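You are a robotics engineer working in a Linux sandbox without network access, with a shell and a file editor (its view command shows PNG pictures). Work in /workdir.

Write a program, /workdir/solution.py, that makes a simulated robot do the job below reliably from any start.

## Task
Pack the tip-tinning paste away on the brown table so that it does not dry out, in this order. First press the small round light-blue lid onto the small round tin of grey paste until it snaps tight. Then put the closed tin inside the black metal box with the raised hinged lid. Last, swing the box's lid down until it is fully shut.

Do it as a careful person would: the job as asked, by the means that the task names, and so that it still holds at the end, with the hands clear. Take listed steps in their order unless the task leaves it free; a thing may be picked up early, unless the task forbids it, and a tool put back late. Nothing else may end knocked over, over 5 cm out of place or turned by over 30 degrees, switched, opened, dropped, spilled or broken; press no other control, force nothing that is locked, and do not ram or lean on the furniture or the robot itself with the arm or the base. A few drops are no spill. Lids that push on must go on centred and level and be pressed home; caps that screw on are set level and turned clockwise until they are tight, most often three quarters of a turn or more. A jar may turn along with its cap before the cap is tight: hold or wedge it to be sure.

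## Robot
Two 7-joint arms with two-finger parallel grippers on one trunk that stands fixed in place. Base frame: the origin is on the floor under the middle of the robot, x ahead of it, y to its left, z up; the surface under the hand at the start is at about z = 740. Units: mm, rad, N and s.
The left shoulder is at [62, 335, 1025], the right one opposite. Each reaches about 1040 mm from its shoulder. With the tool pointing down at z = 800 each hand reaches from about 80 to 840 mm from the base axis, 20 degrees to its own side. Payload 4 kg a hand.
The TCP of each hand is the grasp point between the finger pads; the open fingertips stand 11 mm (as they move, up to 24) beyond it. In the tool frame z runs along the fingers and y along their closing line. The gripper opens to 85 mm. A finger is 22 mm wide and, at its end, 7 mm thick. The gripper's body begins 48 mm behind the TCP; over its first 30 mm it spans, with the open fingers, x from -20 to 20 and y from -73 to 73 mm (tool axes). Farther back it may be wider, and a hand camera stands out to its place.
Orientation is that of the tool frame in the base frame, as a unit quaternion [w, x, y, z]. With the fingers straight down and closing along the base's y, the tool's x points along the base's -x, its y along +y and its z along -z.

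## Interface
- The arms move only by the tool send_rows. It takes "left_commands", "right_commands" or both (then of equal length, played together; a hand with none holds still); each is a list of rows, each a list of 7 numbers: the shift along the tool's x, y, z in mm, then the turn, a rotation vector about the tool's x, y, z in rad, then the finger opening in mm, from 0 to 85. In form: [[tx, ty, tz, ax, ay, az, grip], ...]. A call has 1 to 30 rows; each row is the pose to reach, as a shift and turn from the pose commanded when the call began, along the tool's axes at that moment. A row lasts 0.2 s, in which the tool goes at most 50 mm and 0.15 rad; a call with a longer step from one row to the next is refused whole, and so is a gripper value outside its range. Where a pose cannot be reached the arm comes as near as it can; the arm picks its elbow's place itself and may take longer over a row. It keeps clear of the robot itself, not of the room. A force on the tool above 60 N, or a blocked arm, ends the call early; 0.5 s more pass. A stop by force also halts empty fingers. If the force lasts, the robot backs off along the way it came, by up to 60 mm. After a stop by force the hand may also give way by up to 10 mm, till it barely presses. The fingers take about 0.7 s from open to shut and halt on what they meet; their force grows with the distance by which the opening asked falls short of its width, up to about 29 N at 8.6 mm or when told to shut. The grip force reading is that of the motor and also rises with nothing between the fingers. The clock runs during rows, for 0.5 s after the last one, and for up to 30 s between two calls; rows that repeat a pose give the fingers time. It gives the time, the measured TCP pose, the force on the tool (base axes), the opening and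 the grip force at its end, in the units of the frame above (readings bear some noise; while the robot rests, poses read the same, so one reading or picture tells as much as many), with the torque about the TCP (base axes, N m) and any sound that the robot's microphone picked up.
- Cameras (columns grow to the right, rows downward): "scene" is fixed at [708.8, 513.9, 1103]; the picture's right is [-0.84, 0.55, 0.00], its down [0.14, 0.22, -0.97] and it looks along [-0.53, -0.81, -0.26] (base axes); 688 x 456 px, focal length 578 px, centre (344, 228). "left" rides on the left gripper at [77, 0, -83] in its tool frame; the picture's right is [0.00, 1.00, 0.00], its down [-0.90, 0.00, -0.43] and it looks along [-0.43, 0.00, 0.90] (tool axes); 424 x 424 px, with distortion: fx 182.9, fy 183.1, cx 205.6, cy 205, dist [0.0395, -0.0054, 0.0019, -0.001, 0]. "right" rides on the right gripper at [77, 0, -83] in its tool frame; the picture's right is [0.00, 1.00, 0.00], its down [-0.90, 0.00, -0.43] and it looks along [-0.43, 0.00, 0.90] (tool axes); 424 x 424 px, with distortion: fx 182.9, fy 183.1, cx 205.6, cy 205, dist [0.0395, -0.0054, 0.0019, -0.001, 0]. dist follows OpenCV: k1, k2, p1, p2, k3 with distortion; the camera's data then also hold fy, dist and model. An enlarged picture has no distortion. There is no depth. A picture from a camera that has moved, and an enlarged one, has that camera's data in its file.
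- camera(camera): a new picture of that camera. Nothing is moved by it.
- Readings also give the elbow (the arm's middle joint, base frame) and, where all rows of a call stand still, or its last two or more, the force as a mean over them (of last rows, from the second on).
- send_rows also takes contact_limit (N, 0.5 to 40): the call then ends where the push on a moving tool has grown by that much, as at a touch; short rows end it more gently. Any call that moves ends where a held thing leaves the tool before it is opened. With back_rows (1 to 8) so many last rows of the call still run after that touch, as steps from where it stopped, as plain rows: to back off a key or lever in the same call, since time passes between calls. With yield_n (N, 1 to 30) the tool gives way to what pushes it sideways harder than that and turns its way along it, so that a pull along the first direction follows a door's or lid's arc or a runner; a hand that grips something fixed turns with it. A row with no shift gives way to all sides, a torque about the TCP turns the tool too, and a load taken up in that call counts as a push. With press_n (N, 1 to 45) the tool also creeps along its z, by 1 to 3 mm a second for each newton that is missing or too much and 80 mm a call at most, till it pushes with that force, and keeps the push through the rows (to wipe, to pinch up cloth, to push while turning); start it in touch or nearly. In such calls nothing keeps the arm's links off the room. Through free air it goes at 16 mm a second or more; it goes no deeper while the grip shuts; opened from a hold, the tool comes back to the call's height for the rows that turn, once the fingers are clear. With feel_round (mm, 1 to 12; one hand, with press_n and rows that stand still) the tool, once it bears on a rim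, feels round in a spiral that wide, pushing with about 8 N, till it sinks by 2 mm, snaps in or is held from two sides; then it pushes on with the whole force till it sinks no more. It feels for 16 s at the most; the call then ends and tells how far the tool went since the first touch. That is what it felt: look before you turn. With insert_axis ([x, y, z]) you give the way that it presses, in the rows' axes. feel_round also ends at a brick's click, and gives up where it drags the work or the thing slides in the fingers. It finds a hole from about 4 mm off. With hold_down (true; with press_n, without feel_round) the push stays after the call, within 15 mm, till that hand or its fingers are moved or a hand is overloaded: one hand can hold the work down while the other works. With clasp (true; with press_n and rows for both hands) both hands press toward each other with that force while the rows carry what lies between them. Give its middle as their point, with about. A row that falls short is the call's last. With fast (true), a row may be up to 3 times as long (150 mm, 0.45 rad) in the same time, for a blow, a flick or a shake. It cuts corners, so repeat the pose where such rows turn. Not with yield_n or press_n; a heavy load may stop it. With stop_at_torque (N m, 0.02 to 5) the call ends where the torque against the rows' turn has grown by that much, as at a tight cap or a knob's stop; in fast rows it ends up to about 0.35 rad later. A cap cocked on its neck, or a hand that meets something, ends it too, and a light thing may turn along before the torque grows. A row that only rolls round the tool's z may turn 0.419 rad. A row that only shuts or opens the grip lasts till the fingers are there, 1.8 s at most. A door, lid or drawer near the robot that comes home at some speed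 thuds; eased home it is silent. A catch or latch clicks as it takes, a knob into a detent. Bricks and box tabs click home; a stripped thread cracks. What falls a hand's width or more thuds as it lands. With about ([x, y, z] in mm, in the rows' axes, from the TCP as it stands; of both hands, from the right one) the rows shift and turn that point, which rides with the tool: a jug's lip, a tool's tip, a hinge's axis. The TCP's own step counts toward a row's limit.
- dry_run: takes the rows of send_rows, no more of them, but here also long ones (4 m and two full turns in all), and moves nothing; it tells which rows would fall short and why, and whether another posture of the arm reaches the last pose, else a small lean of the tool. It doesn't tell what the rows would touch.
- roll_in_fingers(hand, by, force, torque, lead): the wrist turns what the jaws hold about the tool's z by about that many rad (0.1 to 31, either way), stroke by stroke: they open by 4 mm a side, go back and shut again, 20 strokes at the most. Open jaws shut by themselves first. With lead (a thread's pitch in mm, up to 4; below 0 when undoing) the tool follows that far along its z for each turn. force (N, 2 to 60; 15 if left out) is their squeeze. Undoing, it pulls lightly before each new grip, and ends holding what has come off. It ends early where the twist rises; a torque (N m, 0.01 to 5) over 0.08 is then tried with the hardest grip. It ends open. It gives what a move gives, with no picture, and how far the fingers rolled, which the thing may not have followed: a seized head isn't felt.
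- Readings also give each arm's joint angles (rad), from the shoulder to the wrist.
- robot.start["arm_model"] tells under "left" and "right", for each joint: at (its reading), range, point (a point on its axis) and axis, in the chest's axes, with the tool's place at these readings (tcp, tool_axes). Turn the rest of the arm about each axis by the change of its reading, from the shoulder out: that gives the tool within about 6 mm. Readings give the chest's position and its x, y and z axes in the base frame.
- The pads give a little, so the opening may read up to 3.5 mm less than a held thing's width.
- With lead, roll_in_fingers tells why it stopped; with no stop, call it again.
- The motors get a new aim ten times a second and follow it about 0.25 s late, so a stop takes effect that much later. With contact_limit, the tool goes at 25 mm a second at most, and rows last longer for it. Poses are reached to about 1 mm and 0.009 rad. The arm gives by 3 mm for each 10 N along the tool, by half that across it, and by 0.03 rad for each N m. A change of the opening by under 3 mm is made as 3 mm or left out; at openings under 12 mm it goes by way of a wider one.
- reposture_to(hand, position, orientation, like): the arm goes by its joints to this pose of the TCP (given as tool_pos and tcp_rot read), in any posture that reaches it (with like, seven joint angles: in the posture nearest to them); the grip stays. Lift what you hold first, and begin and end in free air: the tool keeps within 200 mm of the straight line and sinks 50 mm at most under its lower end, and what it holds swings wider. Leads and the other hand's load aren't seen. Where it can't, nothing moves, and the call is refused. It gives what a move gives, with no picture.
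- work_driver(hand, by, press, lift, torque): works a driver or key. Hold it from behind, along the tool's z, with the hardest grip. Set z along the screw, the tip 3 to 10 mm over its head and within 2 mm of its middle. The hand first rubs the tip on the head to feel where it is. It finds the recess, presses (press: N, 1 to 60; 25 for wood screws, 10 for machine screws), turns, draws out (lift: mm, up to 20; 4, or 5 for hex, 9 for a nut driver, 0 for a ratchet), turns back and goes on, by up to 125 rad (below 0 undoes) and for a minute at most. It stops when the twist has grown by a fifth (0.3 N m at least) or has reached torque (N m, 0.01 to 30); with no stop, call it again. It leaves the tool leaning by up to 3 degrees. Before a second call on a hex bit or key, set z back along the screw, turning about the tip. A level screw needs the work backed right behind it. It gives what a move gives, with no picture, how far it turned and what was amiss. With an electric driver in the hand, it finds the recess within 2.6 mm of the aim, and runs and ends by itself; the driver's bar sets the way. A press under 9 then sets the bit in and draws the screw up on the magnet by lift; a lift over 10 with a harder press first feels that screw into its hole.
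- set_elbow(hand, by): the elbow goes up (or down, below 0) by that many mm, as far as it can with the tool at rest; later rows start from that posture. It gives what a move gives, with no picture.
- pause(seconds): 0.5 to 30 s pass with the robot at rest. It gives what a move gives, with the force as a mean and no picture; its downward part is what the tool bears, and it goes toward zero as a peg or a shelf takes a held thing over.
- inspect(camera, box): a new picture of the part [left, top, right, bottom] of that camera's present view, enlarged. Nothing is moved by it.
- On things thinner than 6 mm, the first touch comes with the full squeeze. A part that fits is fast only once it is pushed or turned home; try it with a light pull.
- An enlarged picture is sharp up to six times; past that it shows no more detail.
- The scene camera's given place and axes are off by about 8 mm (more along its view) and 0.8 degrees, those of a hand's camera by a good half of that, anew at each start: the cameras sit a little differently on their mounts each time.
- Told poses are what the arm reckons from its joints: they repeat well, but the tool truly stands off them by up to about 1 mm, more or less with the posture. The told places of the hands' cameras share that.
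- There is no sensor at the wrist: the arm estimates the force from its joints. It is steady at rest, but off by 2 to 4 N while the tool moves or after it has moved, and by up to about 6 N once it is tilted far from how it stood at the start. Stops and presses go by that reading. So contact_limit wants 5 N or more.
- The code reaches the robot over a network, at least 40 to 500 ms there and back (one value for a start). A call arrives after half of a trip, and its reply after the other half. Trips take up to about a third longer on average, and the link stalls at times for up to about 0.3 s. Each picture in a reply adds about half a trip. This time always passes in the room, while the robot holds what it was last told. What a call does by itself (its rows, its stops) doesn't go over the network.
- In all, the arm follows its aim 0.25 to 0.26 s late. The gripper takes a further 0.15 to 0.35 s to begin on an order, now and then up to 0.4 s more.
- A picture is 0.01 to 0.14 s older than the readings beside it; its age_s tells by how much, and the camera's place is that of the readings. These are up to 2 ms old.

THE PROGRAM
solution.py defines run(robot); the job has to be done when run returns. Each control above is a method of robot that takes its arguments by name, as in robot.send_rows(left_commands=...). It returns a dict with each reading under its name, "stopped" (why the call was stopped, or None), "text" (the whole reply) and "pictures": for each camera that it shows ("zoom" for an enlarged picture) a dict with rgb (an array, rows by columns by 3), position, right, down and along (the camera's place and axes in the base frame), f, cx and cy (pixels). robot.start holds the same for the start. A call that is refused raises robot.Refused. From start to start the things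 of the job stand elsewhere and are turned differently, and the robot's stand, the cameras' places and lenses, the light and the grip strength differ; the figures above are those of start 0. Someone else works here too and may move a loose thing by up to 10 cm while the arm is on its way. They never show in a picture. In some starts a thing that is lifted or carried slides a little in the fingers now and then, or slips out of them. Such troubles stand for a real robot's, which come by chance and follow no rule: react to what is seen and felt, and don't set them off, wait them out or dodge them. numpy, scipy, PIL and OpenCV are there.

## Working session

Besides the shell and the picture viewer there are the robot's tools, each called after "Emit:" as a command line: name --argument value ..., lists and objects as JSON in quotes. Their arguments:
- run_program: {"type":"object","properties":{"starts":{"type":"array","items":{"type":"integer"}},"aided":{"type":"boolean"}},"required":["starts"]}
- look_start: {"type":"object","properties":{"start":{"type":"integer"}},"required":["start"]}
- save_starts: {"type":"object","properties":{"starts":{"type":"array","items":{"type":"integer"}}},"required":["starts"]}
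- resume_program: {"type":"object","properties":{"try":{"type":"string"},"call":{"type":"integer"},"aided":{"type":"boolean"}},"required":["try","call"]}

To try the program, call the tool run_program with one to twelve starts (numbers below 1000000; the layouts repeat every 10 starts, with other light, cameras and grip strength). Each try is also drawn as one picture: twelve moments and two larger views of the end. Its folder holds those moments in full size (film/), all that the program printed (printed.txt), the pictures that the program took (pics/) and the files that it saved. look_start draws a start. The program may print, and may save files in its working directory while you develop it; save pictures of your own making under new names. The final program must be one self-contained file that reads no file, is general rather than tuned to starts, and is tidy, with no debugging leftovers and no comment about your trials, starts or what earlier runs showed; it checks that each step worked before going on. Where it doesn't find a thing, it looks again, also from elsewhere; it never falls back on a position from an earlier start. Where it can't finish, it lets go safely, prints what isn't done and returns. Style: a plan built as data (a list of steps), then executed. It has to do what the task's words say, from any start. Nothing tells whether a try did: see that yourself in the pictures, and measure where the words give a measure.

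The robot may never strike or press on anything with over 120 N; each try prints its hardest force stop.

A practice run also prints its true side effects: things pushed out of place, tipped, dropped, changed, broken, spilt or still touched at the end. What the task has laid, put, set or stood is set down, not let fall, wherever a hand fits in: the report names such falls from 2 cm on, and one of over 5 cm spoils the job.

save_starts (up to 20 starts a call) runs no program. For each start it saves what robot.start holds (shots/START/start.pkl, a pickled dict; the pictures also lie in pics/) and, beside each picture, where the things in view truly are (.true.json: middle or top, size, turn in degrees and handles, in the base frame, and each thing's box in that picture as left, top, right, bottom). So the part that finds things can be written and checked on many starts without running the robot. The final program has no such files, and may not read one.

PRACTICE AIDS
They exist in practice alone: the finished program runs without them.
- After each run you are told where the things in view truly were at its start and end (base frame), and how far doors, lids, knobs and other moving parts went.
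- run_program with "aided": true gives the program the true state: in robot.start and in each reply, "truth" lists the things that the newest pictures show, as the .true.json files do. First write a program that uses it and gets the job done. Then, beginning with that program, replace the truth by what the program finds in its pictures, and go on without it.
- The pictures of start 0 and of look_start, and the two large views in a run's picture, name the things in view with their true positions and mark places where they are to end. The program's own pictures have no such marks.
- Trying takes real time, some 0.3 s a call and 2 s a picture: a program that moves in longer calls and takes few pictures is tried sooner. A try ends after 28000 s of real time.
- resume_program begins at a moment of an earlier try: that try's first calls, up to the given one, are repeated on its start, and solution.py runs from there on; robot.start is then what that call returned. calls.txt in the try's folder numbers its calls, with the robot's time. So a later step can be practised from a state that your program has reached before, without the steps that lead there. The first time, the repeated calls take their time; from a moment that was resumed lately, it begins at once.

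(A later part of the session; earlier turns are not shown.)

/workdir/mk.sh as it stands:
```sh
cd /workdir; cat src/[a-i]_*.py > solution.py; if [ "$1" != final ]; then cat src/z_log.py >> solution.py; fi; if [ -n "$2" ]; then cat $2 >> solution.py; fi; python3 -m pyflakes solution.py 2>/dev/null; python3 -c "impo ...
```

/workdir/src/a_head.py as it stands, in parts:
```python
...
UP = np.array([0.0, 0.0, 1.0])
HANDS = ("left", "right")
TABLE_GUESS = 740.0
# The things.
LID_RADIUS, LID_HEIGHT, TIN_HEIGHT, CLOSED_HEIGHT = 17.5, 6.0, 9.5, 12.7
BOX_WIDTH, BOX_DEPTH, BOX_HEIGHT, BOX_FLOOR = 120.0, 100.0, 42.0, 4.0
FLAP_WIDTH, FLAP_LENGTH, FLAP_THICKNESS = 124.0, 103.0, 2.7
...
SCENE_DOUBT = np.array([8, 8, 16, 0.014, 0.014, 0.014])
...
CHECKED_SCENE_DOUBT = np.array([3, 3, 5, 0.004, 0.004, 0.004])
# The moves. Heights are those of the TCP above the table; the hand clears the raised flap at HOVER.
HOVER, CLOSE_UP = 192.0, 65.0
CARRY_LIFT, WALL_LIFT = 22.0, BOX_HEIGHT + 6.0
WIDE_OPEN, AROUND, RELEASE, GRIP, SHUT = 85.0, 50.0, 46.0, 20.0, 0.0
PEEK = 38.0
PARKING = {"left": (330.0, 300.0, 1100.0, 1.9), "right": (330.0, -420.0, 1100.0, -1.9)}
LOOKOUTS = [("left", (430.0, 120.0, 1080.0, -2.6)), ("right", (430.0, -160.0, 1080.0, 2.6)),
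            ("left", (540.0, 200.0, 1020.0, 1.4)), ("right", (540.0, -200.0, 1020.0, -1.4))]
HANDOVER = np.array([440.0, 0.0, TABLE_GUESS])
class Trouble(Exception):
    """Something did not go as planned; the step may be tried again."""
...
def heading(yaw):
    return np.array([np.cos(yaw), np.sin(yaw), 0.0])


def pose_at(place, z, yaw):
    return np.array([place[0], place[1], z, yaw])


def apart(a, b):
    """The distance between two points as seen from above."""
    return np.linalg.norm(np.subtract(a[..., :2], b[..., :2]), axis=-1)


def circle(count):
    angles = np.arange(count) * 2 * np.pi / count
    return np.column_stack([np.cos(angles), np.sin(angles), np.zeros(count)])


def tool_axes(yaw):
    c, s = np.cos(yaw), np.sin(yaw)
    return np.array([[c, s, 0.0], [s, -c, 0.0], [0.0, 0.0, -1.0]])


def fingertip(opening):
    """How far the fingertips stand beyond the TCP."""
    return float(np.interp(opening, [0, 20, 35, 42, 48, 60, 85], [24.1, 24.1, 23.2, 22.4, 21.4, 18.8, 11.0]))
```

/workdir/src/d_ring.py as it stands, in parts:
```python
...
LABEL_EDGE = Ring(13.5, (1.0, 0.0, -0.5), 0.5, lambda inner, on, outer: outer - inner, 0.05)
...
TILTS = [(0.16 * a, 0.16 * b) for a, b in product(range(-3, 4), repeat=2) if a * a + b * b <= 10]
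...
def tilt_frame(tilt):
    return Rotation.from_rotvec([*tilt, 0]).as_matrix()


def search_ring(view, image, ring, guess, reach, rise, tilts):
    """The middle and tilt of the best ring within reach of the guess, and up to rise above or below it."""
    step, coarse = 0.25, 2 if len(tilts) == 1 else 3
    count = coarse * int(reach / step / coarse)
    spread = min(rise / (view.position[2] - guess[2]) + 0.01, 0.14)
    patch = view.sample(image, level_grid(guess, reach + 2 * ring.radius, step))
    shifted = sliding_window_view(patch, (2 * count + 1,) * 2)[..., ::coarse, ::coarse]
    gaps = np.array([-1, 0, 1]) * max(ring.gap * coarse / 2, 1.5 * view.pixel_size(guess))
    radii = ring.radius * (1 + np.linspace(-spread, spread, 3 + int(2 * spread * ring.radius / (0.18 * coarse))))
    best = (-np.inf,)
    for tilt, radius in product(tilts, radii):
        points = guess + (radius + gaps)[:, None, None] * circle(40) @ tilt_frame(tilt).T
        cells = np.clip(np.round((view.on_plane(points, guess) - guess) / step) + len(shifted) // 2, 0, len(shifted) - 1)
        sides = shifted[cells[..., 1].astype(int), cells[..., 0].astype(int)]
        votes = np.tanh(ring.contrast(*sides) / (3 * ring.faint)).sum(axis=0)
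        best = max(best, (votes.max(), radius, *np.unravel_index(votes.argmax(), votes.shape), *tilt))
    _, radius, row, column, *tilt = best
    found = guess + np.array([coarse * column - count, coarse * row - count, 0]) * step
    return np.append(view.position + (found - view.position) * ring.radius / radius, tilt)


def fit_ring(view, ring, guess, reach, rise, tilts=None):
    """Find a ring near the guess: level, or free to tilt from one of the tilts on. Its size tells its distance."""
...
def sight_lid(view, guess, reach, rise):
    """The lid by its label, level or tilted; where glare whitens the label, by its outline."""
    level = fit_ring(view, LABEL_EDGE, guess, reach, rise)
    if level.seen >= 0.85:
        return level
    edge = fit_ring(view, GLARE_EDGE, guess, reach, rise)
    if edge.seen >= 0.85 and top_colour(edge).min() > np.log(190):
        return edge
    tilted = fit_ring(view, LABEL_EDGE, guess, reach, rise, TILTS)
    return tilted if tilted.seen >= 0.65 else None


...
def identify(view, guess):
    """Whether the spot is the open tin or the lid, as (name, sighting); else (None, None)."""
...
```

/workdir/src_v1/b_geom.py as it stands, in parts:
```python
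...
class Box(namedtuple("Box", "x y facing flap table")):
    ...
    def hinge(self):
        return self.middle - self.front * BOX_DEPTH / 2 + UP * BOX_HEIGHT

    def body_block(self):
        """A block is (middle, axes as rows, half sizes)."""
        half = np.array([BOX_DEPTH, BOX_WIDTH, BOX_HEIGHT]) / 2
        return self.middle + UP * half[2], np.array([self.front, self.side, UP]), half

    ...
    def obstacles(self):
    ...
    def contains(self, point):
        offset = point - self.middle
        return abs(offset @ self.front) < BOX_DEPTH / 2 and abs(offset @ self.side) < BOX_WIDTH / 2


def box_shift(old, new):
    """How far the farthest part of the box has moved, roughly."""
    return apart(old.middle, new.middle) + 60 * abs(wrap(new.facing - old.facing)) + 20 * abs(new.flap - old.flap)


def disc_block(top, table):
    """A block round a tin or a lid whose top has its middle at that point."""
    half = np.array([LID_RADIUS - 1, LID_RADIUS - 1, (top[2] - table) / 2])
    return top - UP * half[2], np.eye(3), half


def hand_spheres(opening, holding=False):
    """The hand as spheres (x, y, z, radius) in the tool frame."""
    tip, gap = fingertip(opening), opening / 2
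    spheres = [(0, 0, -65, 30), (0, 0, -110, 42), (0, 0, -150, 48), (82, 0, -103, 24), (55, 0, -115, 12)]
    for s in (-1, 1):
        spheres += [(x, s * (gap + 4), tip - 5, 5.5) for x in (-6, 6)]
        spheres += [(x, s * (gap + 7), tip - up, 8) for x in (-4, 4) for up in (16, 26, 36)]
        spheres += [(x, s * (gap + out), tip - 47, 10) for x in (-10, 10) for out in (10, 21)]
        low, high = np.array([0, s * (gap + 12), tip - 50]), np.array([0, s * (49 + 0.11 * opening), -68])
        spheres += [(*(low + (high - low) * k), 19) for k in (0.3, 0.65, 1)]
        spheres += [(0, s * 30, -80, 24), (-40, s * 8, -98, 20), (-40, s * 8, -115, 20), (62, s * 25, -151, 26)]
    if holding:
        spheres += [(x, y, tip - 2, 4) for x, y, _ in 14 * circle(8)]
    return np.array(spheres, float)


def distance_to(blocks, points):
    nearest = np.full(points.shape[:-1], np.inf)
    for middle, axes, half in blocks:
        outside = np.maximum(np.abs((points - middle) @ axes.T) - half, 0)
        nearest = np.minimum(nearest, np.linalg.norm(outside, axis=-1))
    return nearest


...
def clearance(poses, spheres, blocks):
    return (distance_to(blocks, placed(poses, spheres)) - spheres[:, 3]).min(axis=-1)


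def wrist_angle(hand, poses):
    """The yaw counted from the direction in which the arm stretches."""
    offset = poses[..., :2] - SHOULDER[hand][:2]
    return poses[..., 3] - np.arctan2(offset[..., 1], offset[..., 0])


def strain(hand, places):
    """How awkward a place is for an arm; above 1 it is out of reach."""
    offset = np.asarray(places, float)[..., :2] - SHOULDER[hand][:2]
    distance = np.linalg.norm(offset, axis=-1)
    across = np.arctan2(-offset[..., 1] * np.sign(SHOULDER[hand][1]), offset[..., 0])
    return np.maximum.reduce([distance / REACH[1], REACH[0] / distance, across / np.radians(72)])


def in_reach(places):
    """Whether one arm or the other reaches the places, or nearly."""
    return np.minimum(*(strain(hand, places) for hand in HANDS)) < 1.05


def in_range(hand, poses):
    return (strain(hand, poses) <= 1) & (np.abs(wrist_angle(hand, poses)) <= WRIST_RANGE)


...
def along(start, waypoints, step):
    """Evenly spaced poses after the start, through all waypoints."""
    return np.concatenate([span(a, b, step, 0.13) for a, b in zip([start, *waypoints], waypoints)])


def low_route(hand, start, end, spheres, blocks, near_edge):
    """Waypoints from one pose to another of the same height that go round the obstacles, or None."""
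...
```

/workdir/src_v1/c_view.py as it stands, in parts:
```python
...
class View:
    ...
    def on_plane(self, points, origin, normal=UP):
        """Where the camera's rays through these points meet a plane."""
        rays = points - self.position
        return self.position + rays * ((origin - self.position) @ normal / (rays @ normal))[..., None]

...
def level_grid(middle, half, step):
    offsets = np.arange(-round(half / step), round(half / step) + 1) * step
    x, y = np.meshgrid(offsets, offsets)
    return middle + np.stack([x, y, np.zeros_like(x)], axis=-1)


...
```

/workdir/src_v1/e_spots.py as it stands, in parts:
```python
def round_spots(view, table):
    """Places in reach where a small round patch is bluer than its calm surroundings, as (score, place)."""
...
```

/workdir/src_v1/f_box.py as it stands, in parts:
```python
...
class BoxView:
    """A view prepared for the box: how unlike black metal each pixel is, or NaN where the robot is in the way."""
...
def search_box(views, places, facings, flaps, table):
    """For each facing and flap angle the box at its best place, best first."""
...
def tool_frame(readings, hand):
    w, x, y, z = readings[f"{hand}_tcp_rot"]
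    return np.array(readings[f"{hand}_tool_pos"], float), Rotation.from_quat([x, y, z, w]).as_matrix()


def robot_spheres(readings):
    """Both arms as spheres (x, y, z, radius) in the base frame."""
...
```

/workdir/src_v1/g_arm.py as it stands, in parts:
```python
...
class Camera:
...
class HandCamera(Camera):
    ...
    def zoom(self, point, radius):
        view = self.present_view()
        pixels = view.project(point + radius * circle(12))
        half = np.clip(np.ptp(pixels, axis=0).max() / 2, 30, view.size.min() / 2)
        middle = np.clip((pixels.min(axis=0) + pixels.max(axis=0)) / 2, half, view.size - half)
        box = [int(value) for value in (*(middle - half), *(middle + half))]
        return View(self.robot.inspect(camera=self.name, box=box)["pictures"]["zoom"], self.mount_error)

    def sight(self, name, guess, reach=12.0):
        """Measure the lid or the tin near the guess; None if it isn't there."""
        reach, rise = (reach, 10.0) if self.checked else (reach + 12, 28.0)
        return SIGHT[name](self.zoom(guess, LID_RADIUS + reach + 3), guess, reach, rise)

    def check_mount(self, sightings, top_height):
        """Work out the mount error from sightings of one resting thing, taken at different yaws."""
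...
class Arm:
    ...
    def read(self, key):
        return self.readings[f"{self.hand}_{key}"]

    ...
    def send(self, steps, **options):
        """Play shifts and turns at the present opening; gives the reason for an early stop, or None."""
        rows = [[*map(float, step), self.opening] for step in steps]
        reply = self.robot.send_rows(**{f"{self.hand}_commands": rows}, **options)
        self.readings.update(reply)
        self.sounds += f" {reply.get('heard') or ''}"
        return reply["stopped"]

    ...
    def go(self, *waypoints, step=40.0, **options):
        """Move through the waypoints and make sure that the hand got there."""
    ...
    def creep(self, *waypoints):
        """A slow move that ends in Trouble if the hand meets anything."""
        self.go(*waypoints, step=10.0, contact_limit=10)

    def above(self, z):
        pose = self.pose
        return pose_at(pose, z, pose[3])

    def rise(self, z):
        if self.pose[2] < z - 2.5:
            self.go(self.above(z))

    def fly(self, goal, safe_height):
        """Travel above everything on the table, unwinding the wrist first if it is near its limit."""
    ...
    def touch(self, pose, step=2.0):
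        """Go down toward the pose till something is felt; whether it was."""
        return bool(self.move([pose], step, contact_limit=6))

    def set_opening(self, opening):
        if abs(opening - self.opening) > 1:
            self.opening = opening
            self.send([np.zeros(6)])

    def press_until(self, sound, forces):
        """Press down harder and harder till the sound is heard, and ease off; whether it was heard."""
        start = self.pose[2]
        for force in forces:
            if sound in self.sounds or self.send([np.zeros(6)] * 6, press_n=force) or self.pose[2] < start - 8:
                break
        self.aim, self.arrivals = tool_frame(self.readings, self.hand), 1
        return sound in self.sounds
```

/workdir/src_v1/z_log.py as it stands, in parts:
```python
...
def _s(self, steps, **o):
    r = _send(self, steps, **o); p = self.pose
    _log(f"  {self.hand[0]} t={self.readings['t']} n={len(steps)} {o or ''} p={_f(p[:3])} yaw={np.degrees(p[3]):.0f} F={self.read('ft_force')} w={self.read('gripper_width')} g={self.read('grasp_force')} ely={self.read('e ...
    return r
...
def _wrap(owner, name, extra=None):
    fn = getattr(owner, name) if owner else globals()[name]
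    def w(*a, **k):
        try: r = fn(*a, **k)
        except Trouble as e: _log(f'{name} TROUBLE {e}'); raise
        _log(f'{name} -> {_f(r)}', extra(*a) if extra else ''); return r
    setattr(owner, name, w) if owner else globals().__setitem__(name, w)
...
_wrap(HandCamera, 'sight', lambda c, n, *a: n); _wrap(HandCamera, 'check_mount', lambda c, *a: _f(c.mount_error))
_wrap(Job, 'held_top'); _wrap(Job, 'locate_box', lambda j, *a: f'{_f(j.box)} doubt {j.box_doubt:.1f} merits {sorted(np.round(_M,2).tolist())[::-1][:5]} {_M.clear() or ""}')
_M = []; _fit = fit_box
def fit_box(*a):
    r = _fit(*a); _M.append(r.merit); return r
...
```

```bash
cd /workdir && python3 - <<'EOF'
import re
def sub(path, pairs):
    s=open(path).read()
    for a,b in pairs:
        assert s.count(a)==1,(path,a,s.count(a))
        s=s.replace(a,b)
    open(path,'w').write(s)

sub('src/a_head.py',[("17.5, 6.0, 9.5, 12.7","17.5, 6.0, 9.8, 12.7")])
s=open('src/b_geom.py').read()
a=s.index('def disc_block'); b=s.index('def hand_spheres'); open('src/b_geom.py','w').write(s[:a]+s[b:])
sub('src/d_ring.py',[
('''    best = (-np.inf,)
    for tilt, radius in product(tilts, radii):
''','''    best = (-np.inf,)
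    for tilt, radius in product(flatter_twins(tilts, view.position - guess), radii):
'''),
('''def search_ring(''','''def flatter_twins(tilts, to_camera):
    """A ring looks the same at two tilts, mirrored in the line of sight; keep those nearer to level."""
    sight = to_camera / np.linalg.norm(to_camera)
    normals = [tilt_frame(tilt)[:, 2] for tilt in tilts]
    return [tilt for tilt, normal in zip(tilts, normals) if normal[2] >= normal @ sight * sight[2] - 1e-9]


def search_ring('''),
("return tilted if tilted.seen >= 0.65 else None","return tilted if tilted.seen >= 0.78 else None"),
])
sub('src/g_arm.py',[
('''    def press_until(self, sound, forces):
        """Press down harder and harder till the sound is heard, and ease off; whether it was heard."""
        start = self.pose[2]
        for force in forces:
            if sound in self.sounds or self.send([np.zeros(6)] * 6, press_n=force) or self.pose[2] < start - 8:
                break
        self.aim, self.arrivals = tool_frame(self.readings, self.hand), 1
        return sound in self.sounds
''','''    def press_until(self, sound, forces):
        """Press down harder and harder till the sound is heard, and ease off; whether it was heard."""
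        start, still = self.pose[2], [np.zeros(6)] * 6
        for force in forces:
            if sound in self.sounds or self.send(still, press_n=force) or self.pose[2] < start - 5:
                break
        self.send(still, press_n=4)
        self.aim, self.arrivals = tool_frame(self.readings, self.hand), 1
        return sound in self.sounds
'''),
("reach, rise = (reach, 10.0) if self.checked else (reach + 12, 28.0)","reach, rise = (reach, 12.0) if self.checked else (24.0, 28.0)"),
])
EOF
cat > src/h_job.py <<'EOF'


# ---------------------------------------------------------------- the job

YAWS = np.radians(np.arange(-240.0, 240.0, 5.0))
CLOSED, STOWED, SHUT_AWAY = "the lid pressed onto the tin", "the closed tin put into the box", "the box shut"


class Job:
    """What is known about the table, and the skills from which the steps are made."""

    def __init__(self, robot):
        self.readings = dict(robot.start)
        self.arms = {hand: Arm(robot, hand, self.readings) for hand in HANDS}
        self.scene = Camera(robot, "scene", SCENE_DOUBT)
        self.arm = None                 # the arm at work
        self.table = TABLE_GUESS
        self.box, self.box_doubt = None, np.inf
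        self.tops = {}                  # the middle of the top of the "lid" and of the open "tin"
        self.free_spot = None           # near here a held thing can be put back
        self.hang = 0.0                 # how far the held thing's underside is below the TCP
        self.label_depth = None         # how far below the TCP its label was seen at that hang
        self.done = set()
        self.setbacks = 0

    @property
    def hover(self):
        return self.table + HOVER

    @property
    def thickness(self):
        """The height of what the hand takes by the lid: the lid alone, or the closed tin."""
        return CLOSED_HEIGHT if CLOSED in self.done else LID_HEIGHT

    def resting_top(self, name, place):
        """The height of a thing's top if it lies flat at that place."""
        ground = self.table + (BOX_FLOOR if self.box and self.box.contains(place) else 0)
        return ground + (TIN_HEIGHT if name == "tin" else self.thickness)

    def is_raised(self, top):
        """Whether the lid, with its top there, lies on something."""
        return top[2] > self.resting_top("lid", top) + 3

    # Looking.

    def look(self):
        cameras = [arm.camera for arm in self.arms.values()] + [self.scene]
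        return {camera: camera.view() for camera in cameras}

    def locate_box(self, views, flaps=None):
        """Fit the box near its last place, else anywhere in reach; whether it was found."""
        spheres = robot_spheres(self.readings)
        views = [BoxView(view, spheres, camera.doubt) for camera, view in views.items()]
        old, fits = self.box, []
        flaps = np.radians(flaps or [100.0]) if flaps or not old else [old.flap]
        if old:
            kept = fit_box(views, old._replace(table=self.table))
            places = level_grid(old.middle * (1, 1, 0), 126, 14).reshape(-1, 3)
            guesses = search_box(views, places, old.facing + np.radians(np.arange(-45, 46, 15)), flaps, self.table)
            fits = [kept._replace(merit=kept.merit + 0.15)] + [fit_box(views, guess) for guess in guesses[:4]]
        if max((fit.merit for fit in fits), default=-1) < 0.15:
            places = level_grid(np.array([480.0, 0.0, 0.0]), 560, 18).reshape(-1, 3)
            guesses = search_box(views, places[in_reach(places)], np.arange(24) * np.pi / 12, flaps, self.table)
            fits += [fit_box(views, guess) for guess in guesses[:10]]
        best = max(fits, key=lambda fit: fit.merit)
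        if best.merit < 0.15:
            return False
        moved = not old or box_shift(old, best.box) > 4 * best.doubt
        if moved or best.doubt < 1.5 * self.box_doubt:
            self.box, self.box_doubt = best.box, best.doubt if moved else min(best.doubt, self.box_doubt)
            if best.doubt < 8:
                self.scene.mount_error = self.scene.mount_error - best.slips[-1]
                self.scene.doubt = CHECKED_SCENE_DOUBT
        return True

    def watch_box(self, flaps=None):
        """Look at the box again; whether it now stands elsewhere."""
        old = self.box
        if not self.locate_box(self.look(), flaps):
            raise Trouble("the box is out of sight")
        return box_shift(old, self.box) > 8

    def note(self, name, sighting, camera):
        """Only a checked camera from nearby tells a thing's height; else it is taken to lie flat."""
        top, flat = sighting.top, self.resting_top(name, sighting.top)
        trusted = camera.checked and np.linalg.norm(top - sighting.view.position) < 380
        if not trusted or abs(top[2] - flat) < 3:
            top = sighting.view.on_plane(top, UP * flat)
        if name == "lid" or camera.checked or name not in self.tops or apart(top, self.tops[name]) > 25:
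            self.tops[name] = top

    def locate_round_things(self, views, names):
        """Take a closer look at the likeliest spots in the hands' views; gives the names of the things found."""
        spots = []
        for camera, view in views.items():
            for score, place in round_spots(view, self.table) if names and camera is not self.scene else []:
                held = [view.on_plane(arm.pose[:3] - 18 * UP, place) for arm in self.arms.values() if arm.holding]
                if all(apart(place, lid) > 24 for lid in held):
                    spots.append((min(score, 1) + 0.5 * camera.checked, place, camera))
        found = {}
        for _, place, camera in sorted(spots, key=lambda spot: -spot[0])[:9]:
            if not names <= set(found) and all(apart(place, other) > 22 for other in found.values()):
                name, sighting = identify(camera.zoom(place, 40), place)
                if sighting and name not in found:
                    found[name] = place
                    if name in names:
                        self.note(name, sighting, camera)
        return names & set(found)

    def survey(self, names, flaps=None):
        """Find the box and the named things; for what isn't seen, look again from elsewhere."""
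        missing = {"box", *names}
        for hand, lookout in [(None, None), *LOOKOUTS]:
            if hand:
                self.use(hand).set_opening(WIDE_OPEN)
                self.arm.fly(np.array(lookout), self.hover)
            views = self.look()
            if "box" in missing and self.locate_box(views, flaps):
                missing.remove("box")
            missing -= self.locate_round_things(views, missing - {"box"})
            if missing == {"tin"} and self.is_raised(self.tops["lid"]):
                if "tin" not in self.tops or apart(*self.tops.values()) > 2 * LID_RADIUS:
                    self.tops["tin"] = self.tops["lid"] - UP * LID_HEIGHT
                return
            if not missing:
                return
        raise Trouble("not found: the " + " and the ".join(sorted(missing)))

    def measure(self, name, reach=12.0):
        """Measure a thing from where the hand is."""
        sighting = self.arm.camera.sight(name, self.tops[name], reach)
        if not sighting:
            raise Trouble(f"the {name} is not where it was")
        self.tops[name] = sighting.top
        return sighting

    def check_camera(self):
        """With the hand over the lid, see it from three sides to learn how the hand's camera is mounted."""
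        arm, height, sightings = self.arm, self.tops["lid"][2], []
        if not arm.camera.checked:
            pose = arm.pose
            inward = -np.sign(wrist_angle(arm.hand, pose)) or 1
            for turn in (0.0, 0.9, 1.8):
                arm.go(pose + (0, 0, 0, inward * turn))
                sightings.append(self.measure("lid"))
            self.tops["lid"] = arm.camera.check_mount(sightings, height)

    def check_hold(self):
        if not self.arm.holding:
            raise Trouble("the hand has lost its hold")

    def watch_hold(self):
        """See how the held thing sits, and follow it if it has slid down.

        Gives its label's middle from the TCP, in the tool's axes, and its tilt; None if the label doesn't show.
        """
        self.check_hold()
        position, axes = tool_frame(self.readings, self.arm.hand)
        guess = position - UP * (self.hang - self.thickness)
        sighting = fit_ring(self.arm.camera.zoom(guess, 30), LABEL_EDGE, guess, 10, 8, TILTS)
        if sighting.seen < 0.6:
            return None
        offset = (sighting.top - position) @ axes
        if self.label_depth is None:
            self.label_depth = offset[2]
        elif abs(offset[2] - self.label_depth) > 1:
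            self.hang, self.label_depth = self.hang + offset[2] - self.label_depth, offset[2]
        return offset, tilt_of(-sighting.normal @ axes)

    # Moving.

    def use(self, hand):
        """Work with that hand; the other one gets out of the way and watches."""
        other = self.arms["right" if hand == "left" else "left"]
        parking = np.array(PARKING[other.hand])
        if np.abs(other.pose - parking).max() > 3:
            other.fly(parking, self.hover)
            other.set_opening(WIDE_OPEN)
        self.arm = self.arms[hand]
        return self.arm

    def use_hand_for(self, first, then):
        """Work with the hand that best reaches both places, and at any rate the first; don't change lightly."""

        def awkwardness(hand):
            worst = strain(hand, [first, then]).max()
            return strain(hand, first) > 1, worst > 1, worst - 0.1 * (self.arms[hand] is self.arm)

        return self.use(min(HANDS, key=awkwardness))

    def choose(self, options, spheres, blocks, near_yaw, penalty=0.0):
        """Of some options, each a set of poses for the hand, the one with most room and ease."""
        hand = self.arm.hand
        room = clearance(options, spheres, blocks).min(axis=1)
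        twist = np.maximum(np.abs(wrist_angle(hand, options)).max(axis=1) - np.radians(125), 0)
        cost = penalty + 2 * np.abs(options[:, 0, 3] - near_yaw) + 20 * twist - np.minimum(room, 30)
        cost[~in_range(hand, options).all(axis=1) | (room < 0)] = np.inf
        if not np.isfinite(cost.min()):
            raise Trouble("the hand has no room there")
        return options[cost.argmin()]

    def columns(self, places, lowest, yaws=YAWS):
        """For each place and yaw, the poses on the way down to it."""
        heights = np.append(np.arange(lowest, self.hover - 40, 15), self.hover - 40)
        return np.array([[pose_at(place, z, yaw) for z in heights] for place in places for yaw in yaws])

    def grip_yaw(self, near_yaw, normal=UP, yaws=YAWS):
        """A yaw at which the fingers get down beside the lid, close across its slope and miss the open tin."""
        top, across = self.tops["lid"], np.zeros(3)
        if tilt_of(normal) > np.radians(4):
            across = normal
        elif CLOSED not in self.done and 3 < apart(top, self.tops["tin"]) < 60:
            across = self.tops["tin"] - top
        askew = 80 * np.abs(np.sin(yaws - np.arctan2(across[1], across[0]))) * across.any()
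        options = self.columns([top], self.table + fingertip(AROUND), yaws)
        return self.choose(options, hand_spheres(AROUND), self.box.obstacles(), near_yaw, askew)[0, 3]

    def reach_for_lid(self, near_yaw):
        """Bring the open fingers close above the lid, looking on the way; gives the last sighting and the yaw."""
        arm = self.arm
        near_yaw += (0.0, 1.0, -1.0)[self.setbacks % 3]     # another view and another hold after a setback
        arm.fly(pose_at(self.tops["lid"], self.hover, self.grip_yaw(near_yaw)), self.hover)
        arm.set_opening(AROUND)
        self.check_camera()
        lid = self.measure("lid", reach=16)
        self.watch_box()
        yaw = self.grip_yaw(near_yaw, lid.normal)
        arm.go(pose_at(lid.top, self.hover, yaw))
        arm.creep(arm.above(self.table + CLOSE_UP))
        self.watch_box()
        return self.measure("lid"), self.grip_yaw(yaw, yaws=np.array([yaw]))

    def pick_up(self, near_yaw):
        """Grip the lid, or the closed tin by its lid, with the fingertips just off the table; whether it lay flat."""
        arm = self.arm
        lid, yaw = self.reach_for_lid(near_yaw)
        top, tips = lid.top, fingertip(AROUND)
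        arm.creep(pose_at(top, self.table + CLOSE_UP, yaw), pose_at(top, self.table + tips + 14, yaw))
        felt = arm.touch(pose_at(top, self.table + tips - 14, yaw))
        ground = arm.pose[2] - tips
        if not felt or ground > top[2] - self.thickness + 3:
            raise Trouble("the fingers didn't come down beside the lid")
        if not self.box.contains(top):
            self.table = ground
        raised = self.is_raised(top)
        bottom = max(top[2] - self.thickness - 2, ground) if raised else ground
        arm.go(pose_at(top, bottom + GRIP_HEIGHT, yaw))
        if apart(self.measure("lid", reach=6).top, arm.pose) > 3.5:
            raise Trouble("the lid is off the middle between the fingers")
        arm.sounds = ""
        arm.set_opening(GRIP)
        self.hang, self.label_depth, self.free_spot = arm.pose[2] - bottom, None, top
        self.watch_hold()
        return not raised

    def carry_path(self, goal):
        """Poses to the goal's place and yaw, low over the table; higher only where they cross the box's wall."""
        start, spheres, blocks = self.arm.pose, hand_spheres(2 * LID_RADIUS, holding=True), self.box.obstacles()
        low = self.table + self.hang + CARRY_LIFT
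        crossing = self.box.contains(start[:3]) or self.box.contains(goal[:3])
        z = self.table + self.hang + WALL_LIFT if crossing else low
        ends = pose_at(start, z, start[3]), pose_at(goal, z, goal[3])
        near_edge = min(start[0], goal[0], self.box.x - BOX_DEPTH / 2)
        route = low_route(self.arm.hand, *ends, spheres, blocks[:1] if crossing else blocks, near_edge)
        if route is None:
            raise Trouble("there is no way past the box")
        path = np.vstack([ends[0], along(ends[0], route, 20)])
        lowered = path * (1, 1, 0, 1) + (0, 0, low, 0)
        count = 0 if self.box.contains(start[:3]) else np.cumprod(clearance(lowered, spheres, blocks) > 15).sum()
        return np.vstack([lowered[:count], path[max(count - 1, 0):]])

    def carry(self, find_goal):
        """Carry the held thing in short legs, and plan anew when it has slid or the box has been moved."""
        path = self.carry_path(find_goal())
        for _ in range(25):
            self.arm.go(*path[:9], step=21)
            hang = self.hang
            self.watch_hold()
            path = self.carry_path(find_goal()) if self.watch_box() or self.hang > hang else path[9:]
            if not len(path):
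                return
        raise Trouble("the box doesn't stay in one place")

    def hand_over_if_far(self, destination):
        """Where this arm can't reach the destination, the thing is to be left where both arms reach it."""
        if strain(self.arm.hand, destination) > 1:
            self.free_spot = HANDOVER
            raise Trouble("the other arm has to take over")

    def lower_and_release(self, ground):
        arm, contact = self.arm, ground + self.hang
        arm.creep(arm.above(min(contact + 11, arm.pose[2])))
        felt = arm.touch(arm.above(contact - 10))
        self.check_hold()
        if not felt:
            raise Trouble("nothing bears the held thing")
        arm.set_opening(RELEASE)
        self.tops["lid"] = np.append(arm.pose[:2], ground + self.thickness)
        arm.rise(self.hover)

    def put_back(self):
        """Set the held thing down near the free spot, clear of the box and the open tin."""

        def spot():
            places = level_grid(self.free_spot, 90, 30).reshape(-1, 3)
            free = (distance_to([self.box.body_block()], places) > 35) & (places[:, 0] > self.free_spot[0] - 1)
            if CLOSED not in self.done:
                free &= apart(places, self.tops["tin"]) > 55
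            if not free.any():
                raise Trouble("there is no free spot on the table")
            options = self.columns(places[free], self.table + self.hang)
            detour = np.abs(options[:, 0, :2] - self.free_spot[:2]) @ (0.4, 0.3)
            spheres = hand_spheres(RELEASE, holding=True)
            return self.choose(options, spheres, self.box.obstacles(), self.arm.pose[3], detour)[0]

        self.carry(spot)
        self.lower_and_release(self.table)

    def clear_hands(self):
        """Leave nothing in the fingers and raise the hand."""
        arm = self.arm
        if arm is None:
            return
        if arm.holding:
            try:
                self.put_back()
            except Trouble as trouble:
                print(f"setback while putting it back: {trouble}")
                if arm.holding:
                    arm.touch(arm.above(self.table + self.hang - 10))
        if arm.opening == GRIP:
            arm.set_opening(RELEASE)
        arm.rise(self.hover)
EOF
cat > src/i_steps.py <<'EOF'


# ---------------------------------------------------------------- the steps

# The lid sinks over the tin's rim only within about a millimetre. These aims, in the tool's x and y,
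# are tried in turn; they lean away from the camera, as the rim's glint seems nearer than the rim.
SEAT_AIMS = [(-0.6, -0.1), (-1.1, -0.1), (-0.1, -0.1), (-0.6, -0.6), (-0.6, 0.4)]
SNAP_FORCES = (12, 17, 22, 28, 36, 45)
LATCH_FORCES = (6, 9, 13, 18, 25, 34, 45)


def find_lid_and_tin(job):
    job.survey({"lid", "tin"})


def pick_up_lid(job):
    arm = job.use_hand_for(job.tops["lid"], job.tops["tin"])
    if not job.pick_up(arm.pose[3]):
        raise Trouble("the lid has to be laid flat and taken anew")


def bring_lid_to_tin(job):
    """Stop just short of the tin, so that the camera sees it past the held lid."""
    arm = job.arm

    def peek_pose():
        tin, low = job.tops["tin"], job.table + job.hang
        peeks = [[pose_at(tin - PEEK * heading(yaw), low + CARRY_LIFT, yaw)] for yaw in YAWS]
        options = np.concatenate([peeks, job.columns([tin], low + TIN_HEIGHT - 3)], axis=1)
        return job.choose(options, hand_spheres(RELEASE, holding=True), job.box.obstacles(), arm.pose[3])[0]

    for _ in range(3):
        job.hand_over_if_far(job.tops["tin"])
        job.carry(peek_pose)
        tin = arm.camera.sight("tin", job.tops["tin"], reach=18)
        if tin:
            job.tops["tin"] = job.free_spot = tin.top
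            return
        if not job.locate_round_things(job.look(), {"tin"}):
            break
    raise Trouble("the tin is not where it was")


def seat_lid(job):
    """Lower the lid centred onto the tin; if it stands on the rim, lift it, look again and aim anew."""
    arm, yaw = job.arm, job.arm.pose[3]
    for aim in SEAT_AIMS:
        height = job.table + job.hang + CARRY_LIFT
        peek = pose_at(job.tops["tin"] - PEEK * heading(yaw), height, yaw)
        if apart(peek, arm.pose) > 8:
            arm.go(arm.above(height), peek, step=15)
        hold = job.watch_hold()
        if not hold or abs(hold[0][0]) > 5 or hold[1] > np.radians(2.5):
            raise Trouble("the lid doesn't sit straight in the fingers")
        offset, rim = hold[0], job.table + job.hang + TIN_HEIGHT
        tin = job.measure("tin")
        place = tin.view.on_plane(tin.top, UP * (rim - offset[2] - LID_HEIGHT)) + tool_axes(yaw) @ ((*aim, 0) - offset)
        arm.go(pose_at(place, height, yaw), step=15)
        arm.creep(pose_at(place, rim + 3.5, yaw))
        felt = arm.touch(pose_at(place, rim - 6, yaw), step=1.0)
        job.check_hold()
        if felt and arm.pose[2] < rim - 0.7:
            return
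    raise Trouble("the lid doesn't find the tin")


def snap_lid(job):
    """Press while the lid is held; if it slides up between the fingers, press on its middle with their tips."""
    arm, seat = job.arm, job.arm.pose
    if arm.press_until("snap", SNAP_FORCES):
        job.done.add(CLOSED)
    elif arm.holding and arm.pose[2] > seat[2] - 2:
        raise Trouble("the lid doesn't snap")
    arm.set_opening(RELEASE)
    job.tops["lid"] = np.append(arm.pose[:2], job.table + CLOSED_HEIGHT)
    arm.go(arm.above(job.table + CLOSE_UP), step=15)
    if CLOSED not in job.done:
        top, home = level_lid(job), job.table + CLOSED_HEIGHT + fingertip(SHUT)
        arm.set_opening(SHUT)
        arm.creep(pose_at(top, job.table + CLOSE_UP, seat[3]), pose_at(top, home + 10, seat[3]))
        if not (arm.touch(pose_at(top, home - 2, seat[3]), step=1.0) and arm.press_until("snap", SNAP_FORCES)):
            raise Trouble("the lid doesn't snap")
        job.done.add(CLOSED)
        arm.go(arm.above(job.table + CLOSE_UP), step=15)
        arm.set_opening(RELEASE)


def level_lid(job):
    """Look at the lid on the tin; gives the middle of its top."""
    lid = job.measure("lid")
    if tilt_of(lid.normal) > np.radians(5) or lid.top[2] < job.table + TIN_HEIGHT:
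        job.done.discard(CLOSED)
        raise Trouble("the lid doesn't lie level on the tin")
    return lid.top


def find_closed_tin(job):
    job.survey({"lid"})


def spot_in_box(job):
    """The pose for setting the tin down in the box, with room to the walls and the flap."""
    box = job.box
    places = [box.middle + box.front * ahead + box.side * aside for ahead in (0, 8, 16) for aside in (-14, 0, 14)]
    options = job.columns(places, job.table + BOX_FLOOR + fingertip(RELEASE) + 2)
    off_middle = 0.15 * apart(options[:, 0], box.middle)
    return job.choose(options, hand_spheres(RELEASE, holding=True), box.obstacles(), job.arm.pose[3], off_middle)[0]


def pick_up_tin(job):
    if not job.box.contains(job.tops["lid"]):
        arm = job.use_hand_for(job.tops["lid"], job.box.middle)
        job.pick_up(spot_in_box(job)[3] if strain(arm.hand, job.box.middle) < 1 else arm.pose[3])


def set_tin_into_box(job):
    if job.arm.holding:
        job.hand_over_if_far(job.box.middle + job.box.front * 8)
        job.carry(lambda: spot_in_box(job))
        job.lower_and_release(job.table + BOX_FLOOR)


def check_tin_in_box(job):
    top = job.tops["lid"]
    if apart(job.arm.pose, top) > 20:
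        arm = job.use_hand_for(top, top)
        arm.fly(job.choose(job.columns([top], job.hover), hand_spheres(SHUT), [], arm.pose[3])[0] * (1, 1, 0, 1)
                + (0, 0, job.hover, 0), job.hover)
        job.check_camera()
    job.watch_box()
    top = job.measure("lid", reach=16).top
    if not job.box.contains(top) or top[2] > job.table + BOX_HEIGHT - 8:
        raise Trouble("the tin is not in the box")


def swing_poses(box, yaw):
    """The fingertips' way: down behind the flap, then round the hinge till the flap lies on its catch."""
    angles = np.append(np.arange(box.flap + 0.1, 0.2, -0.09), 0.17)
    arc = [box.hinge + box.front * (85 * np.cos(a) - 11) + UP * (85 * np.sin(a) + fingertip(SHUT)) for a in angles]
    behind = arc[0] - box.front * 14 * np.sin(angles[0]) + UP * 14 * max(np.cos(angles[0]), 0)
    return np.array([pose_at(point, point[2], yaw) for point in (behind, *arc)])


def swing_flap(job):
    job.survey(set(), flaps=[100.0, 65.0, 30.0, 0.0])
    way = swing_poses(job.box, 0.0)
    if strain(job.arm.hand, way).max() > 1:
        job.use_hand_for(way[0], way[-1])
    arm = job.arm
    arm.set_opening(SHUT)
    for _ in range(4):
        options = np.array([swing_poses(job.box, yaw) for yaw in YAWS])
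        askew = 20 * np.abs(np.sin(YAWS - job.box.facing))
        way = job.choose(options, hand_spheres(SHUT), [], arm.pose[3], askew)
        arm.fly(pose_at(way[0], job.hover, way[0, 3]), job.hover)
        if job.watch_box():
            continue
        arm.creep(way[0])
        if not job.watch_box():
            arm.go(*way[1:], step=10)
            return
    raise Trouble("the box doesn't stay in one place")


def latch_flap(job):
    arm = job.arm
    job.watch_box(flaps=[0.0, 30.0, 65.0, 100.0])
    box, yaw = job.box, arm.pose[3]
    if box.flap > np.radians(25):
        raise Trouble("the box's lid is still up")
    spot, home = box.hinge + box.front * 80, box.hinge[2] + FLAP_THICKNESS + fingertip(SHUT)
    arm.creep(pose_at(spot, arm.pose[2], yaw))
    if not arm.touch(pose_at(spot, home - 4, yaw)):
        raise Trouble("the fingers have missed the box's lid")
    clicked = arm.press_until("click", LATCH_FORCES)
    if arm.pose[2] > home + (2.5 if clicked else 1.0):
        raise Trouble("the box's lid doesn't latch")


# Each stage is a goal and the steps that lead to it. After a setback the stage begins again.
PLAN = [
    (CLOSED, [find_lid_and_tin, pick_up_lid, bring_lid_to_tin, seat_lid, snap_lid, level_lid]),
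    (STOWED, [find_closed_tin, pick_up_tin, set_tin_into_box, check_tin_in_box]),
    (SHUT_AWAY, [swing_flap, latch_flap]),
]
MOST_SETBACKS = 20


def run(robot):
    job = Job(robot)
    for goal, steps in PLAN:
        while goal not in job.done and job.setbacks < MOST_SETBACKS:
            try:
                job.clear_hands()
                for step in steps:
                    step(job)
                job.done.add(goal)
            except (Trouble, robot.Refused) as trouble:
                job.setbacks += 1
                print(f"setback: {trouble}")
    try:
        job.clear_hands()
    except (Trouble, robot.Refused) as trouble:
        print(f"the hand could not be cleared: {trouble}")
    for goal, _ in PLAN:
        print(f"done: {goal}" if goal in job.done else f"NOT done: {goal}")
EOF
python3 - <<'EOF'
def sub(path, pairs):
    s=open(path).read()
    for a,b in pairs:
        assert s.count(a)==1,(path,a,s.count(a))
        s=s.replace(a,b)
    open(path,'w').write(s)
sub('src/a_head.py',[("HOVER, CLOSE_UP = 192.0, 65.0","HOVER, CLOSE_UP, GRIP_HEIGHT = 192.0, 65.0, 25.3"),
("def circle(count):","def tilt_of(normal):\n    return np.arccos(min(abs(normal[2]), 1.0))\n\n\ndef circle(count):")])
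sub('src/i_steps.py',[('''        arm.fly(job.choose(job.columns([top], job.hover), hand_spheres(SHUT), [], arm.pose[3])[0] * (1, 1, 0, 1)
                + (0, 0, job.hover, 0), job.hover)
''','''        options = np.array([[pose_at(top, job.hover, yaw)] for yaw in YAWS])
        arm.fly(job.choose(options, hand_spheres(SHUT), [], arm.pose[3])[0], job.hover)
''')])
sub('src/z_log.py',[("_wrap(Job, 'held_top');","_wrap(Job, 'watch_hold', lambda j: f'hang {j.hang:.1f}');"),
('''F={self.read('ft_force')} w={self.read('gripper_width')} g={self.read('grasp_force')} ely={self.read('elbow')[1]} {self.sounds.strip()} {(r or '')[:100]}")''',
'''Fz={self.read('ft_force')[2]} w={self.read('gripper_width')} g={self.read('grasp_force')} {'ELY %d' % self.read('elbow')[1] if self.read('elbow')[1] > 390 else ''} {self.sounds.strip()} {'touch' if r and 'as was asked' in r else (r or '')[:200]}")''')])
EOF
sh mk.sh
```

```text
1340 solution.py
```

Emit:
run_program --starts '[21,22,23,27,28,29]'

```text
start 21: the program ran to its end; ended at 139 s after 132 calls; force stops 0; side effects: none; picture: runs/010_start21/film.png
truly, at the start (base frame, mm): tip tinner tin middle [413.0, -179.0, 745.0], turned 61.0 degrees; stencil tin middle [460.0, -21.0, 761.0], turned -132.0 degrees; stencil tin lid middle [505.0, -61.0, 831.0], turned to 100.0 degrees (shut 0.0, open 110.0); tip tinner lid middle [480.0, 100.0, 743.0], turned -90.0 degrees; phone mainboard middle [635.0, -366.0, 746.0], turned -89.0 degrees; board tray middle [665.0, -365.0, 747.0], turned -88.0 degrees; microfibre cloth middle [703.0, -152.0, 743.0], its own corners [[605.0, -59.0, 743.0], [609.0, -245.0, 743.0], [795.0, -242.0, 743.0], [791.0, -57.0, 743.0]], 100% lying open; phone mainboard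 middle [700.0, -364.0, 746.0], turned -86.0 degrees; cotton swab middle [688.0, 229.0, 742.0], turned -138.0 degrees; cotton swab middle [726.0, 168.0, 742.0], turned -96.0 degrees
truly, at the end (base frame, mm): stencil tin middle [460.0, -21.0, 761.0], turned -132.0 degrees; stencil tin lid middle [460.0, -21.0, 783.0], turned to -0.0 degrees (shut 0.0, open 110.0); tip tinner lid middle [465.0, -22.0, 754.0], turned -80.0 degrees; flat precision screwdriver middle [756.0, -6.0, 746.0], turned 14.0 degrees; microfibre cloth middle [703.0, -152.0, 743.0], its own corners [[605.0, -59.0, 743.0], [609.0, -245.0, 743.0], [795.0, -242.0, 743.0], [791.0, -57.0, 743.0]], 100% lying open; cross precision screwdriver middle [771.0, 40.0, 746.0], turned -6.0 degrees; cotton swab middle [726.0, 168.0, 742.0], turned -96.0 degrees; cotton swab middle [688.0, 229.0, 742.0], turned -138.0 degrees; cotton swab middle [762.0, 200.0, 742.0], turned -66.0 degrees
truly, parts that move: stencil tin lid turns from 0 (shut) to 110 (open) degrees: 100 at the start, -0 to 100 on the way, -0 at the end
done: the lid pressed onto the tin
done: the closed tin put into the box
done: the box shut

start 22: the program ran to its end; ended at 142 s after 125 calls; force stops 0; side effects: none; picture: runs/010_start22/film.png
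truly, at the start (base frame, mm): tip tinner tin middle [341.0, 73.0, 745.0], turned -79.0 degrees; stencil tin middle [373.0, -258.0, 761.0], turned 138.0 degrees; stencil tin lid middle [332.0, -303.0, 831.0], turned to 100.0 degrees (shut 0.0, open 110.0); tip tinner lid middle [480.0, 100.0, 743.0], turned -90.0 degrees; flat precision screwdriver middle [756.0, -6.0, 746.0], turned 14.0 degrees; microfibre cloth middle [703.0, -152.0, 743.0], its own corners [[605.0, -59.0, 743.0], [609.0, -245.0, 743.0], [795.0, -242.0, 743.0], [791.0, -57.0, 743.0]], 100% lying open; cross precision screwdriver middle [771.0, 40.0, 746.0], turned -6.0 degrees; cleaner lid middle [759.0, -640.0, 856.0], turned to -0.0 degrees (shut 0.0, open 105.0); phone mainboard middle [635.0, -366.0, 746.0], turned -89.0 degrees; cotton swab middle [726.0, 168.0, 742.0], turned -96.0 degrees; cleaner start button middle [692.0, -701.0, 780.0], slid to -0.0 (shut 0.0, open 2.0)
truly, at the end (base frame, mm): stencil tin middle [373.0, -258.0, 761.0], turned 138.0 degrees; stencil tin lid middle [373.0, -258.0, 783.0], turned to -0.0 degrees (shut 0.0, open 110.0); tip tinner lid middle [372.0, -255.0, 754.0], turned -85.0 degrees; phone mainboard middle [635.0, -366.0, 746.0], turned -89.0 degrees; board tray middle [665.0, -365.0, 747.0], turned -88.0 degrees; microfibre cloth middle [703.0, -152.0, 743.0], its own corners [[605.0, -59.0, 743.0], [609.0, -245.0, 743.0], [795.0, -242.0, 743.0], [791.0, -57.0, 743.0]], 100% lying open; phone mainboard middle [700.0, -364.0, 746.0], turned -86.0 degrees
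truly, parts that move: stencil tin lid turns from 0 (shut) to 110 (open) degrees: 100 at the start, -0 to 100 on the way, -0 at the end; cleaner lid turns from 0 (shut) to 105 (open) degrees: -0 at the start, -0 to -0 on the way, -0 at the end; cleaner start button slides from 0 (shut) to 2 (open) mm: -0 at the start, -0 to -0 on the way, -0 at the end
done: the lid pressed onto the tin
done: the closed tin put into the box
done: the box shut

start 23: the program ran to its end; ended at 230 s after 138 calls; force stops 0; side effects: none; picture: runs/010_start23/film.png
truly, at the start (base frame, mm): tip tinner tin middle [413.0, 98.0, 745.0], turned -115.0 degrees; stencil tin middle [513.0, 25.0, 761.0], turned -172.0 degrees; stencil tin lid middle [521.0, -35.0, 831.0], turned to 100.0 degrees (shut 0.0, open 110.0); phone mainboard middle [635.0, -316.0, 746.0], turned -89.0 degrees; microfibre cloth middle [703.0, -102.0, 743.0], its own corners [[605.0, -9.0, 743.0], [609.0, -195.0, 743.0], [795.0, -192.0, 743.0], [791.0, -7.0, 743.0]], 100% lying open; board tray middle [665.0, -315.0, 747.0], turned -88.0 degrees; phone mainboard middle [700.0, -314.0, 746.0], turned -86.0 degrees; tip tinner lid middle [480.0, 150.0, 743.0], turned -90.0 degrees; flat precision screwdriver middle [756.0, 44.0, 746.0], turned 14.0 degrees; cross precision screwdriver middle [771.0, 90.0, 746.0], turned -6.0 degrees
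truly, at the end (base frame, mm): stencil tin middle [461.0, 10.0, 761.0], turned -160.0 degrees; stencil tin lid middle [461.0, 11.0, 783.0], turned to -0.0 degrees (shut 0.0, open 110.0); tip tinner lid middle [463.0, 12.0, 754.0], turned 68.0 degrees; flat precision screwdriver middle [756.0, 44.0, 746.0], turned 14.0 degrees; microfibre cloth middle [703.0, -102.0, 743.0], its own corners [[605.0, -9.0, 743.0], [609.0, -195.0, 743.0], [795.0, -192.0, 743.0], [791.0, -7.0, 743.0]], 100% lying open; cross precision screwdriver middle [771.0, 90.0, 746.0], turned -6.0 degrees; phone mainboard middle [635.0, -316.0, 746.0], turned -89.0 degrees
truly, parts that move: stencil tin lid turns from 0 (shut) to 110 (open) degrees: 100 at the start, -0 to 100.1 on the way, -0 at the end
setback: the left arm stopped in row 7 (left hand): the held thing left the tool; the commanded pose is now the 
done: the lid pressed onto the tin
done: the closed tin put into the box
done: the box shut

start 27: the program ran to its end; ended at 150 s after 130 calls; force stops 0; side effects: none; picture: runs/010_start27/film.png
truly, at the start (base frame, mm): tip tinner tin middle [437.0, -51.0, 745.0], turned 144.0 degrees; stencil tin middle [517.0, -276.0, 761.0], turned 177.0 degrees; stencil tin lid middle [514.0, -336.0, 831.0], turned to 100.0 degrees (shut 0.0, open 110.0); tip tinner lid middle [530.0, 100.0, 743.0], turned -90.0 degrees; phone mainboard middle [685.0, -366.0, 746.0], turned -89.0 degrees
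truly, at the end (base frame, mm): stencil tin middle [517.0, -276.0, 761.0], turned 177.0 degrees; stencil tin lid middle [517.0, -276.0, 783.0], turned to -0.0 degrees (shut 0.0, open 110.0); tip tinner lid middle [520.0, -281.0, 754.0], turned -90.0 degrees; phone mainboard middle [685.0, -366.0, 746.0], turned -89.0 degrees; board tray middle [715.0, -365.0, 747.0], turned -88.0 degrees; microfibre cloth middle [753.0, -152.0, 743.0], its own corners [[655.0, -59.0, 743.0], [659.0, -245.0, 743.0], [845.0, -242.0, 743.0], [841.0, -57.0, 743.0]], 100% lying open; phone mainboard middle [750.0, -364.0, 746.0], turned -86.0 degrees; cross precision screwdriver middle [821.0, 40.0, 746.0], turned -6.0 degrees
truly, parts that move: stencil tin lid turns from 0 (shut) to 110 (open) degrees: 100 at the start, -0 to 100 on the way, -0 at the end; cleaner lid turns from 0 (shut) to 105 (open) degrees: -0 at the start, -0 to -0 on the way, -0 at the end
done: the lid pressed onto the tin
done: the closed tin put into the box
done: the box shut

start 28: the program ran to its end; ended at 53 s after 106 calls; force stops 0; side effects: none; picture: runs/010_start28/film.png
truly, at the start (base frame, mm): tip tinner tin middle [442.0, 232.0, 745.0], turned 106.0 degrees; stencil tin middle [637.0, 62.0, 761.0], turned 132.0 degrees; stencil tin lid middle [592.0, 22.0, 831.0], turned to 100.0 degrees (shut 0.0, open 110.0); tip tinner lid middle [530.0, 100.0, 743.0], turned -90.0 degrees; microfibre cloth middle [753.0, -152.0, 743.0], its own corners [[655.0, -59.0, 743.0], [659.0, -245.0, 743.0], [845.0, -242.0, 743.0], [841.0, -57.0, 743.0]], 100% lying open; higher capacity phone battery middle [688.0, 470.0, 742.0], turned -121.0 degrees
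truly, at the end (base frame, mm): tip tinner tin middle [442.0, 232.0, 745.0], turned 106.0 degrees; stencil tin middle [637.0, 62.0, 761.0], turned 132.0 degrees; stencil tin lid middle [592.0, 22.0, 831.0], turned to 100.0 degrees (shut 0.0, open 110.0); tip tinner lid middle [530.0, 100.0, 743.0], turned -90.0 degrees; higher capacity phone battery middle [688.0, 470.0, 742.0], turned -121.0 degrees
truly, parts that move: stencil tin lid turns from 0 (shut) to 110 (open) degrees: 100 at the start, 100 to 100 on the way, 100 at the end
setback: the hand has no room there
setback: the hand has no room there
setback: the hand has no room there
setback: the hand has no room there
setback: the hand has no room there
setback: the hand has no room there
setback: the hand has no room there
setback: the hand has no room there
setback: the hand has no room there
setback: the hand has no room there
setback: the hand has no room there
setback: the hand has no room there
setback: the hand has no room there
setback: the hand has no room there
setback: the hand has no room there
setback: the hand has no room there
setback: the hand has no room there
setback: the hand has no room there
setback: the hand has no room there
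setback: the hand has no room there
NOT done: the lid pressed onto the tin
NOT done: the closed tin put into the box
NOT done: the box shut

start 29: the program ran to its end; ended at 172 s after 121 calls; force stops 0; side effects: none; picture: runs/010_start29/film.png
truly, at the start (base frame, mm): tip tinner tin middle [302.0, -200.0, 745.0], turned 169.0 degrees; stencil tin middle [420.0, -299.0, 761.0], turned -120.0 degrees; stencil tin lid middle [472.0, -329.0, 831.0], turned to 100.0 degrees (shut 0.0, open 110.0); phone mainboard middle [585.0, -416.0, 746.0], turned -89.0 degrees; board tray middle [615.0, -415.0, 747.0], turned -88.0 degrees; tip tinner lid middle [430.0, 50.0, 743.0], turned -90.0 degrees; cleaner lid middle [709.0, -690.0, 856.0], turned to -0.0 degrees (shut 0.0, open 105.0); phone mainboard middle [650.0, -414.0, 746.0], turned -86.0 degrees; ultrasonic cleaner middle [710.0, -690.0, 796.0], turned -90.0 degrees; cleaner start button middle [643.0, -751.0, 780.0], slid to -0.0 (shut 0.0, open 2.0)
truly, at the end (base frame, mm): stencil tin middle [420.0, -299.0, 761.0], turned -120.0 degrees; stencil tin lid middle [420.0, -299.0, 783.0], turned to -0.0 degrees (shut 0.0, open 110.0); tip tinner lid middle [424.0, -298.0, 754.0], turned -90.0 degrees; phone mainboard middle [585.0, -416.0, 746.0], turned -89.0 degrees; board tray middle [615.0, -415.0, 747.0], turned -88.0 degrees; microfibre cloth middle [653.0, -202.0, 743.0], its own corners [[555.0, -109.0, 743.0], [559.0, -295.0, 743.0], [745.0, -292.0, 743.0], [741.0, -106.0, 743.0]], 100% lying open; phone mainboard middle [650.0, -414.0, 746.0], turned -86.0 degrees; flat precision screwdriver middle [706.0, -56.0, 746.0], turned 14.0 degrees
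truly, parts that move: stencil tin lid turns from 0 (shut) to 110 (open) degrees: 100 at the start, -0 to 100 on the way, -0 at the end; cleaner lid turns from 0 (shut) to 105 (open) degrees: -0 at the start, -0 to -0 on the way, -0 at the end; cleaner start button slides from 0 (shut) to 2 (open) mm: -0 at the start, -0 to -0 on the way, -0 at the end
done: the lid pressed onto the tin
done: the closed tin put into the box
done: the box shut
```

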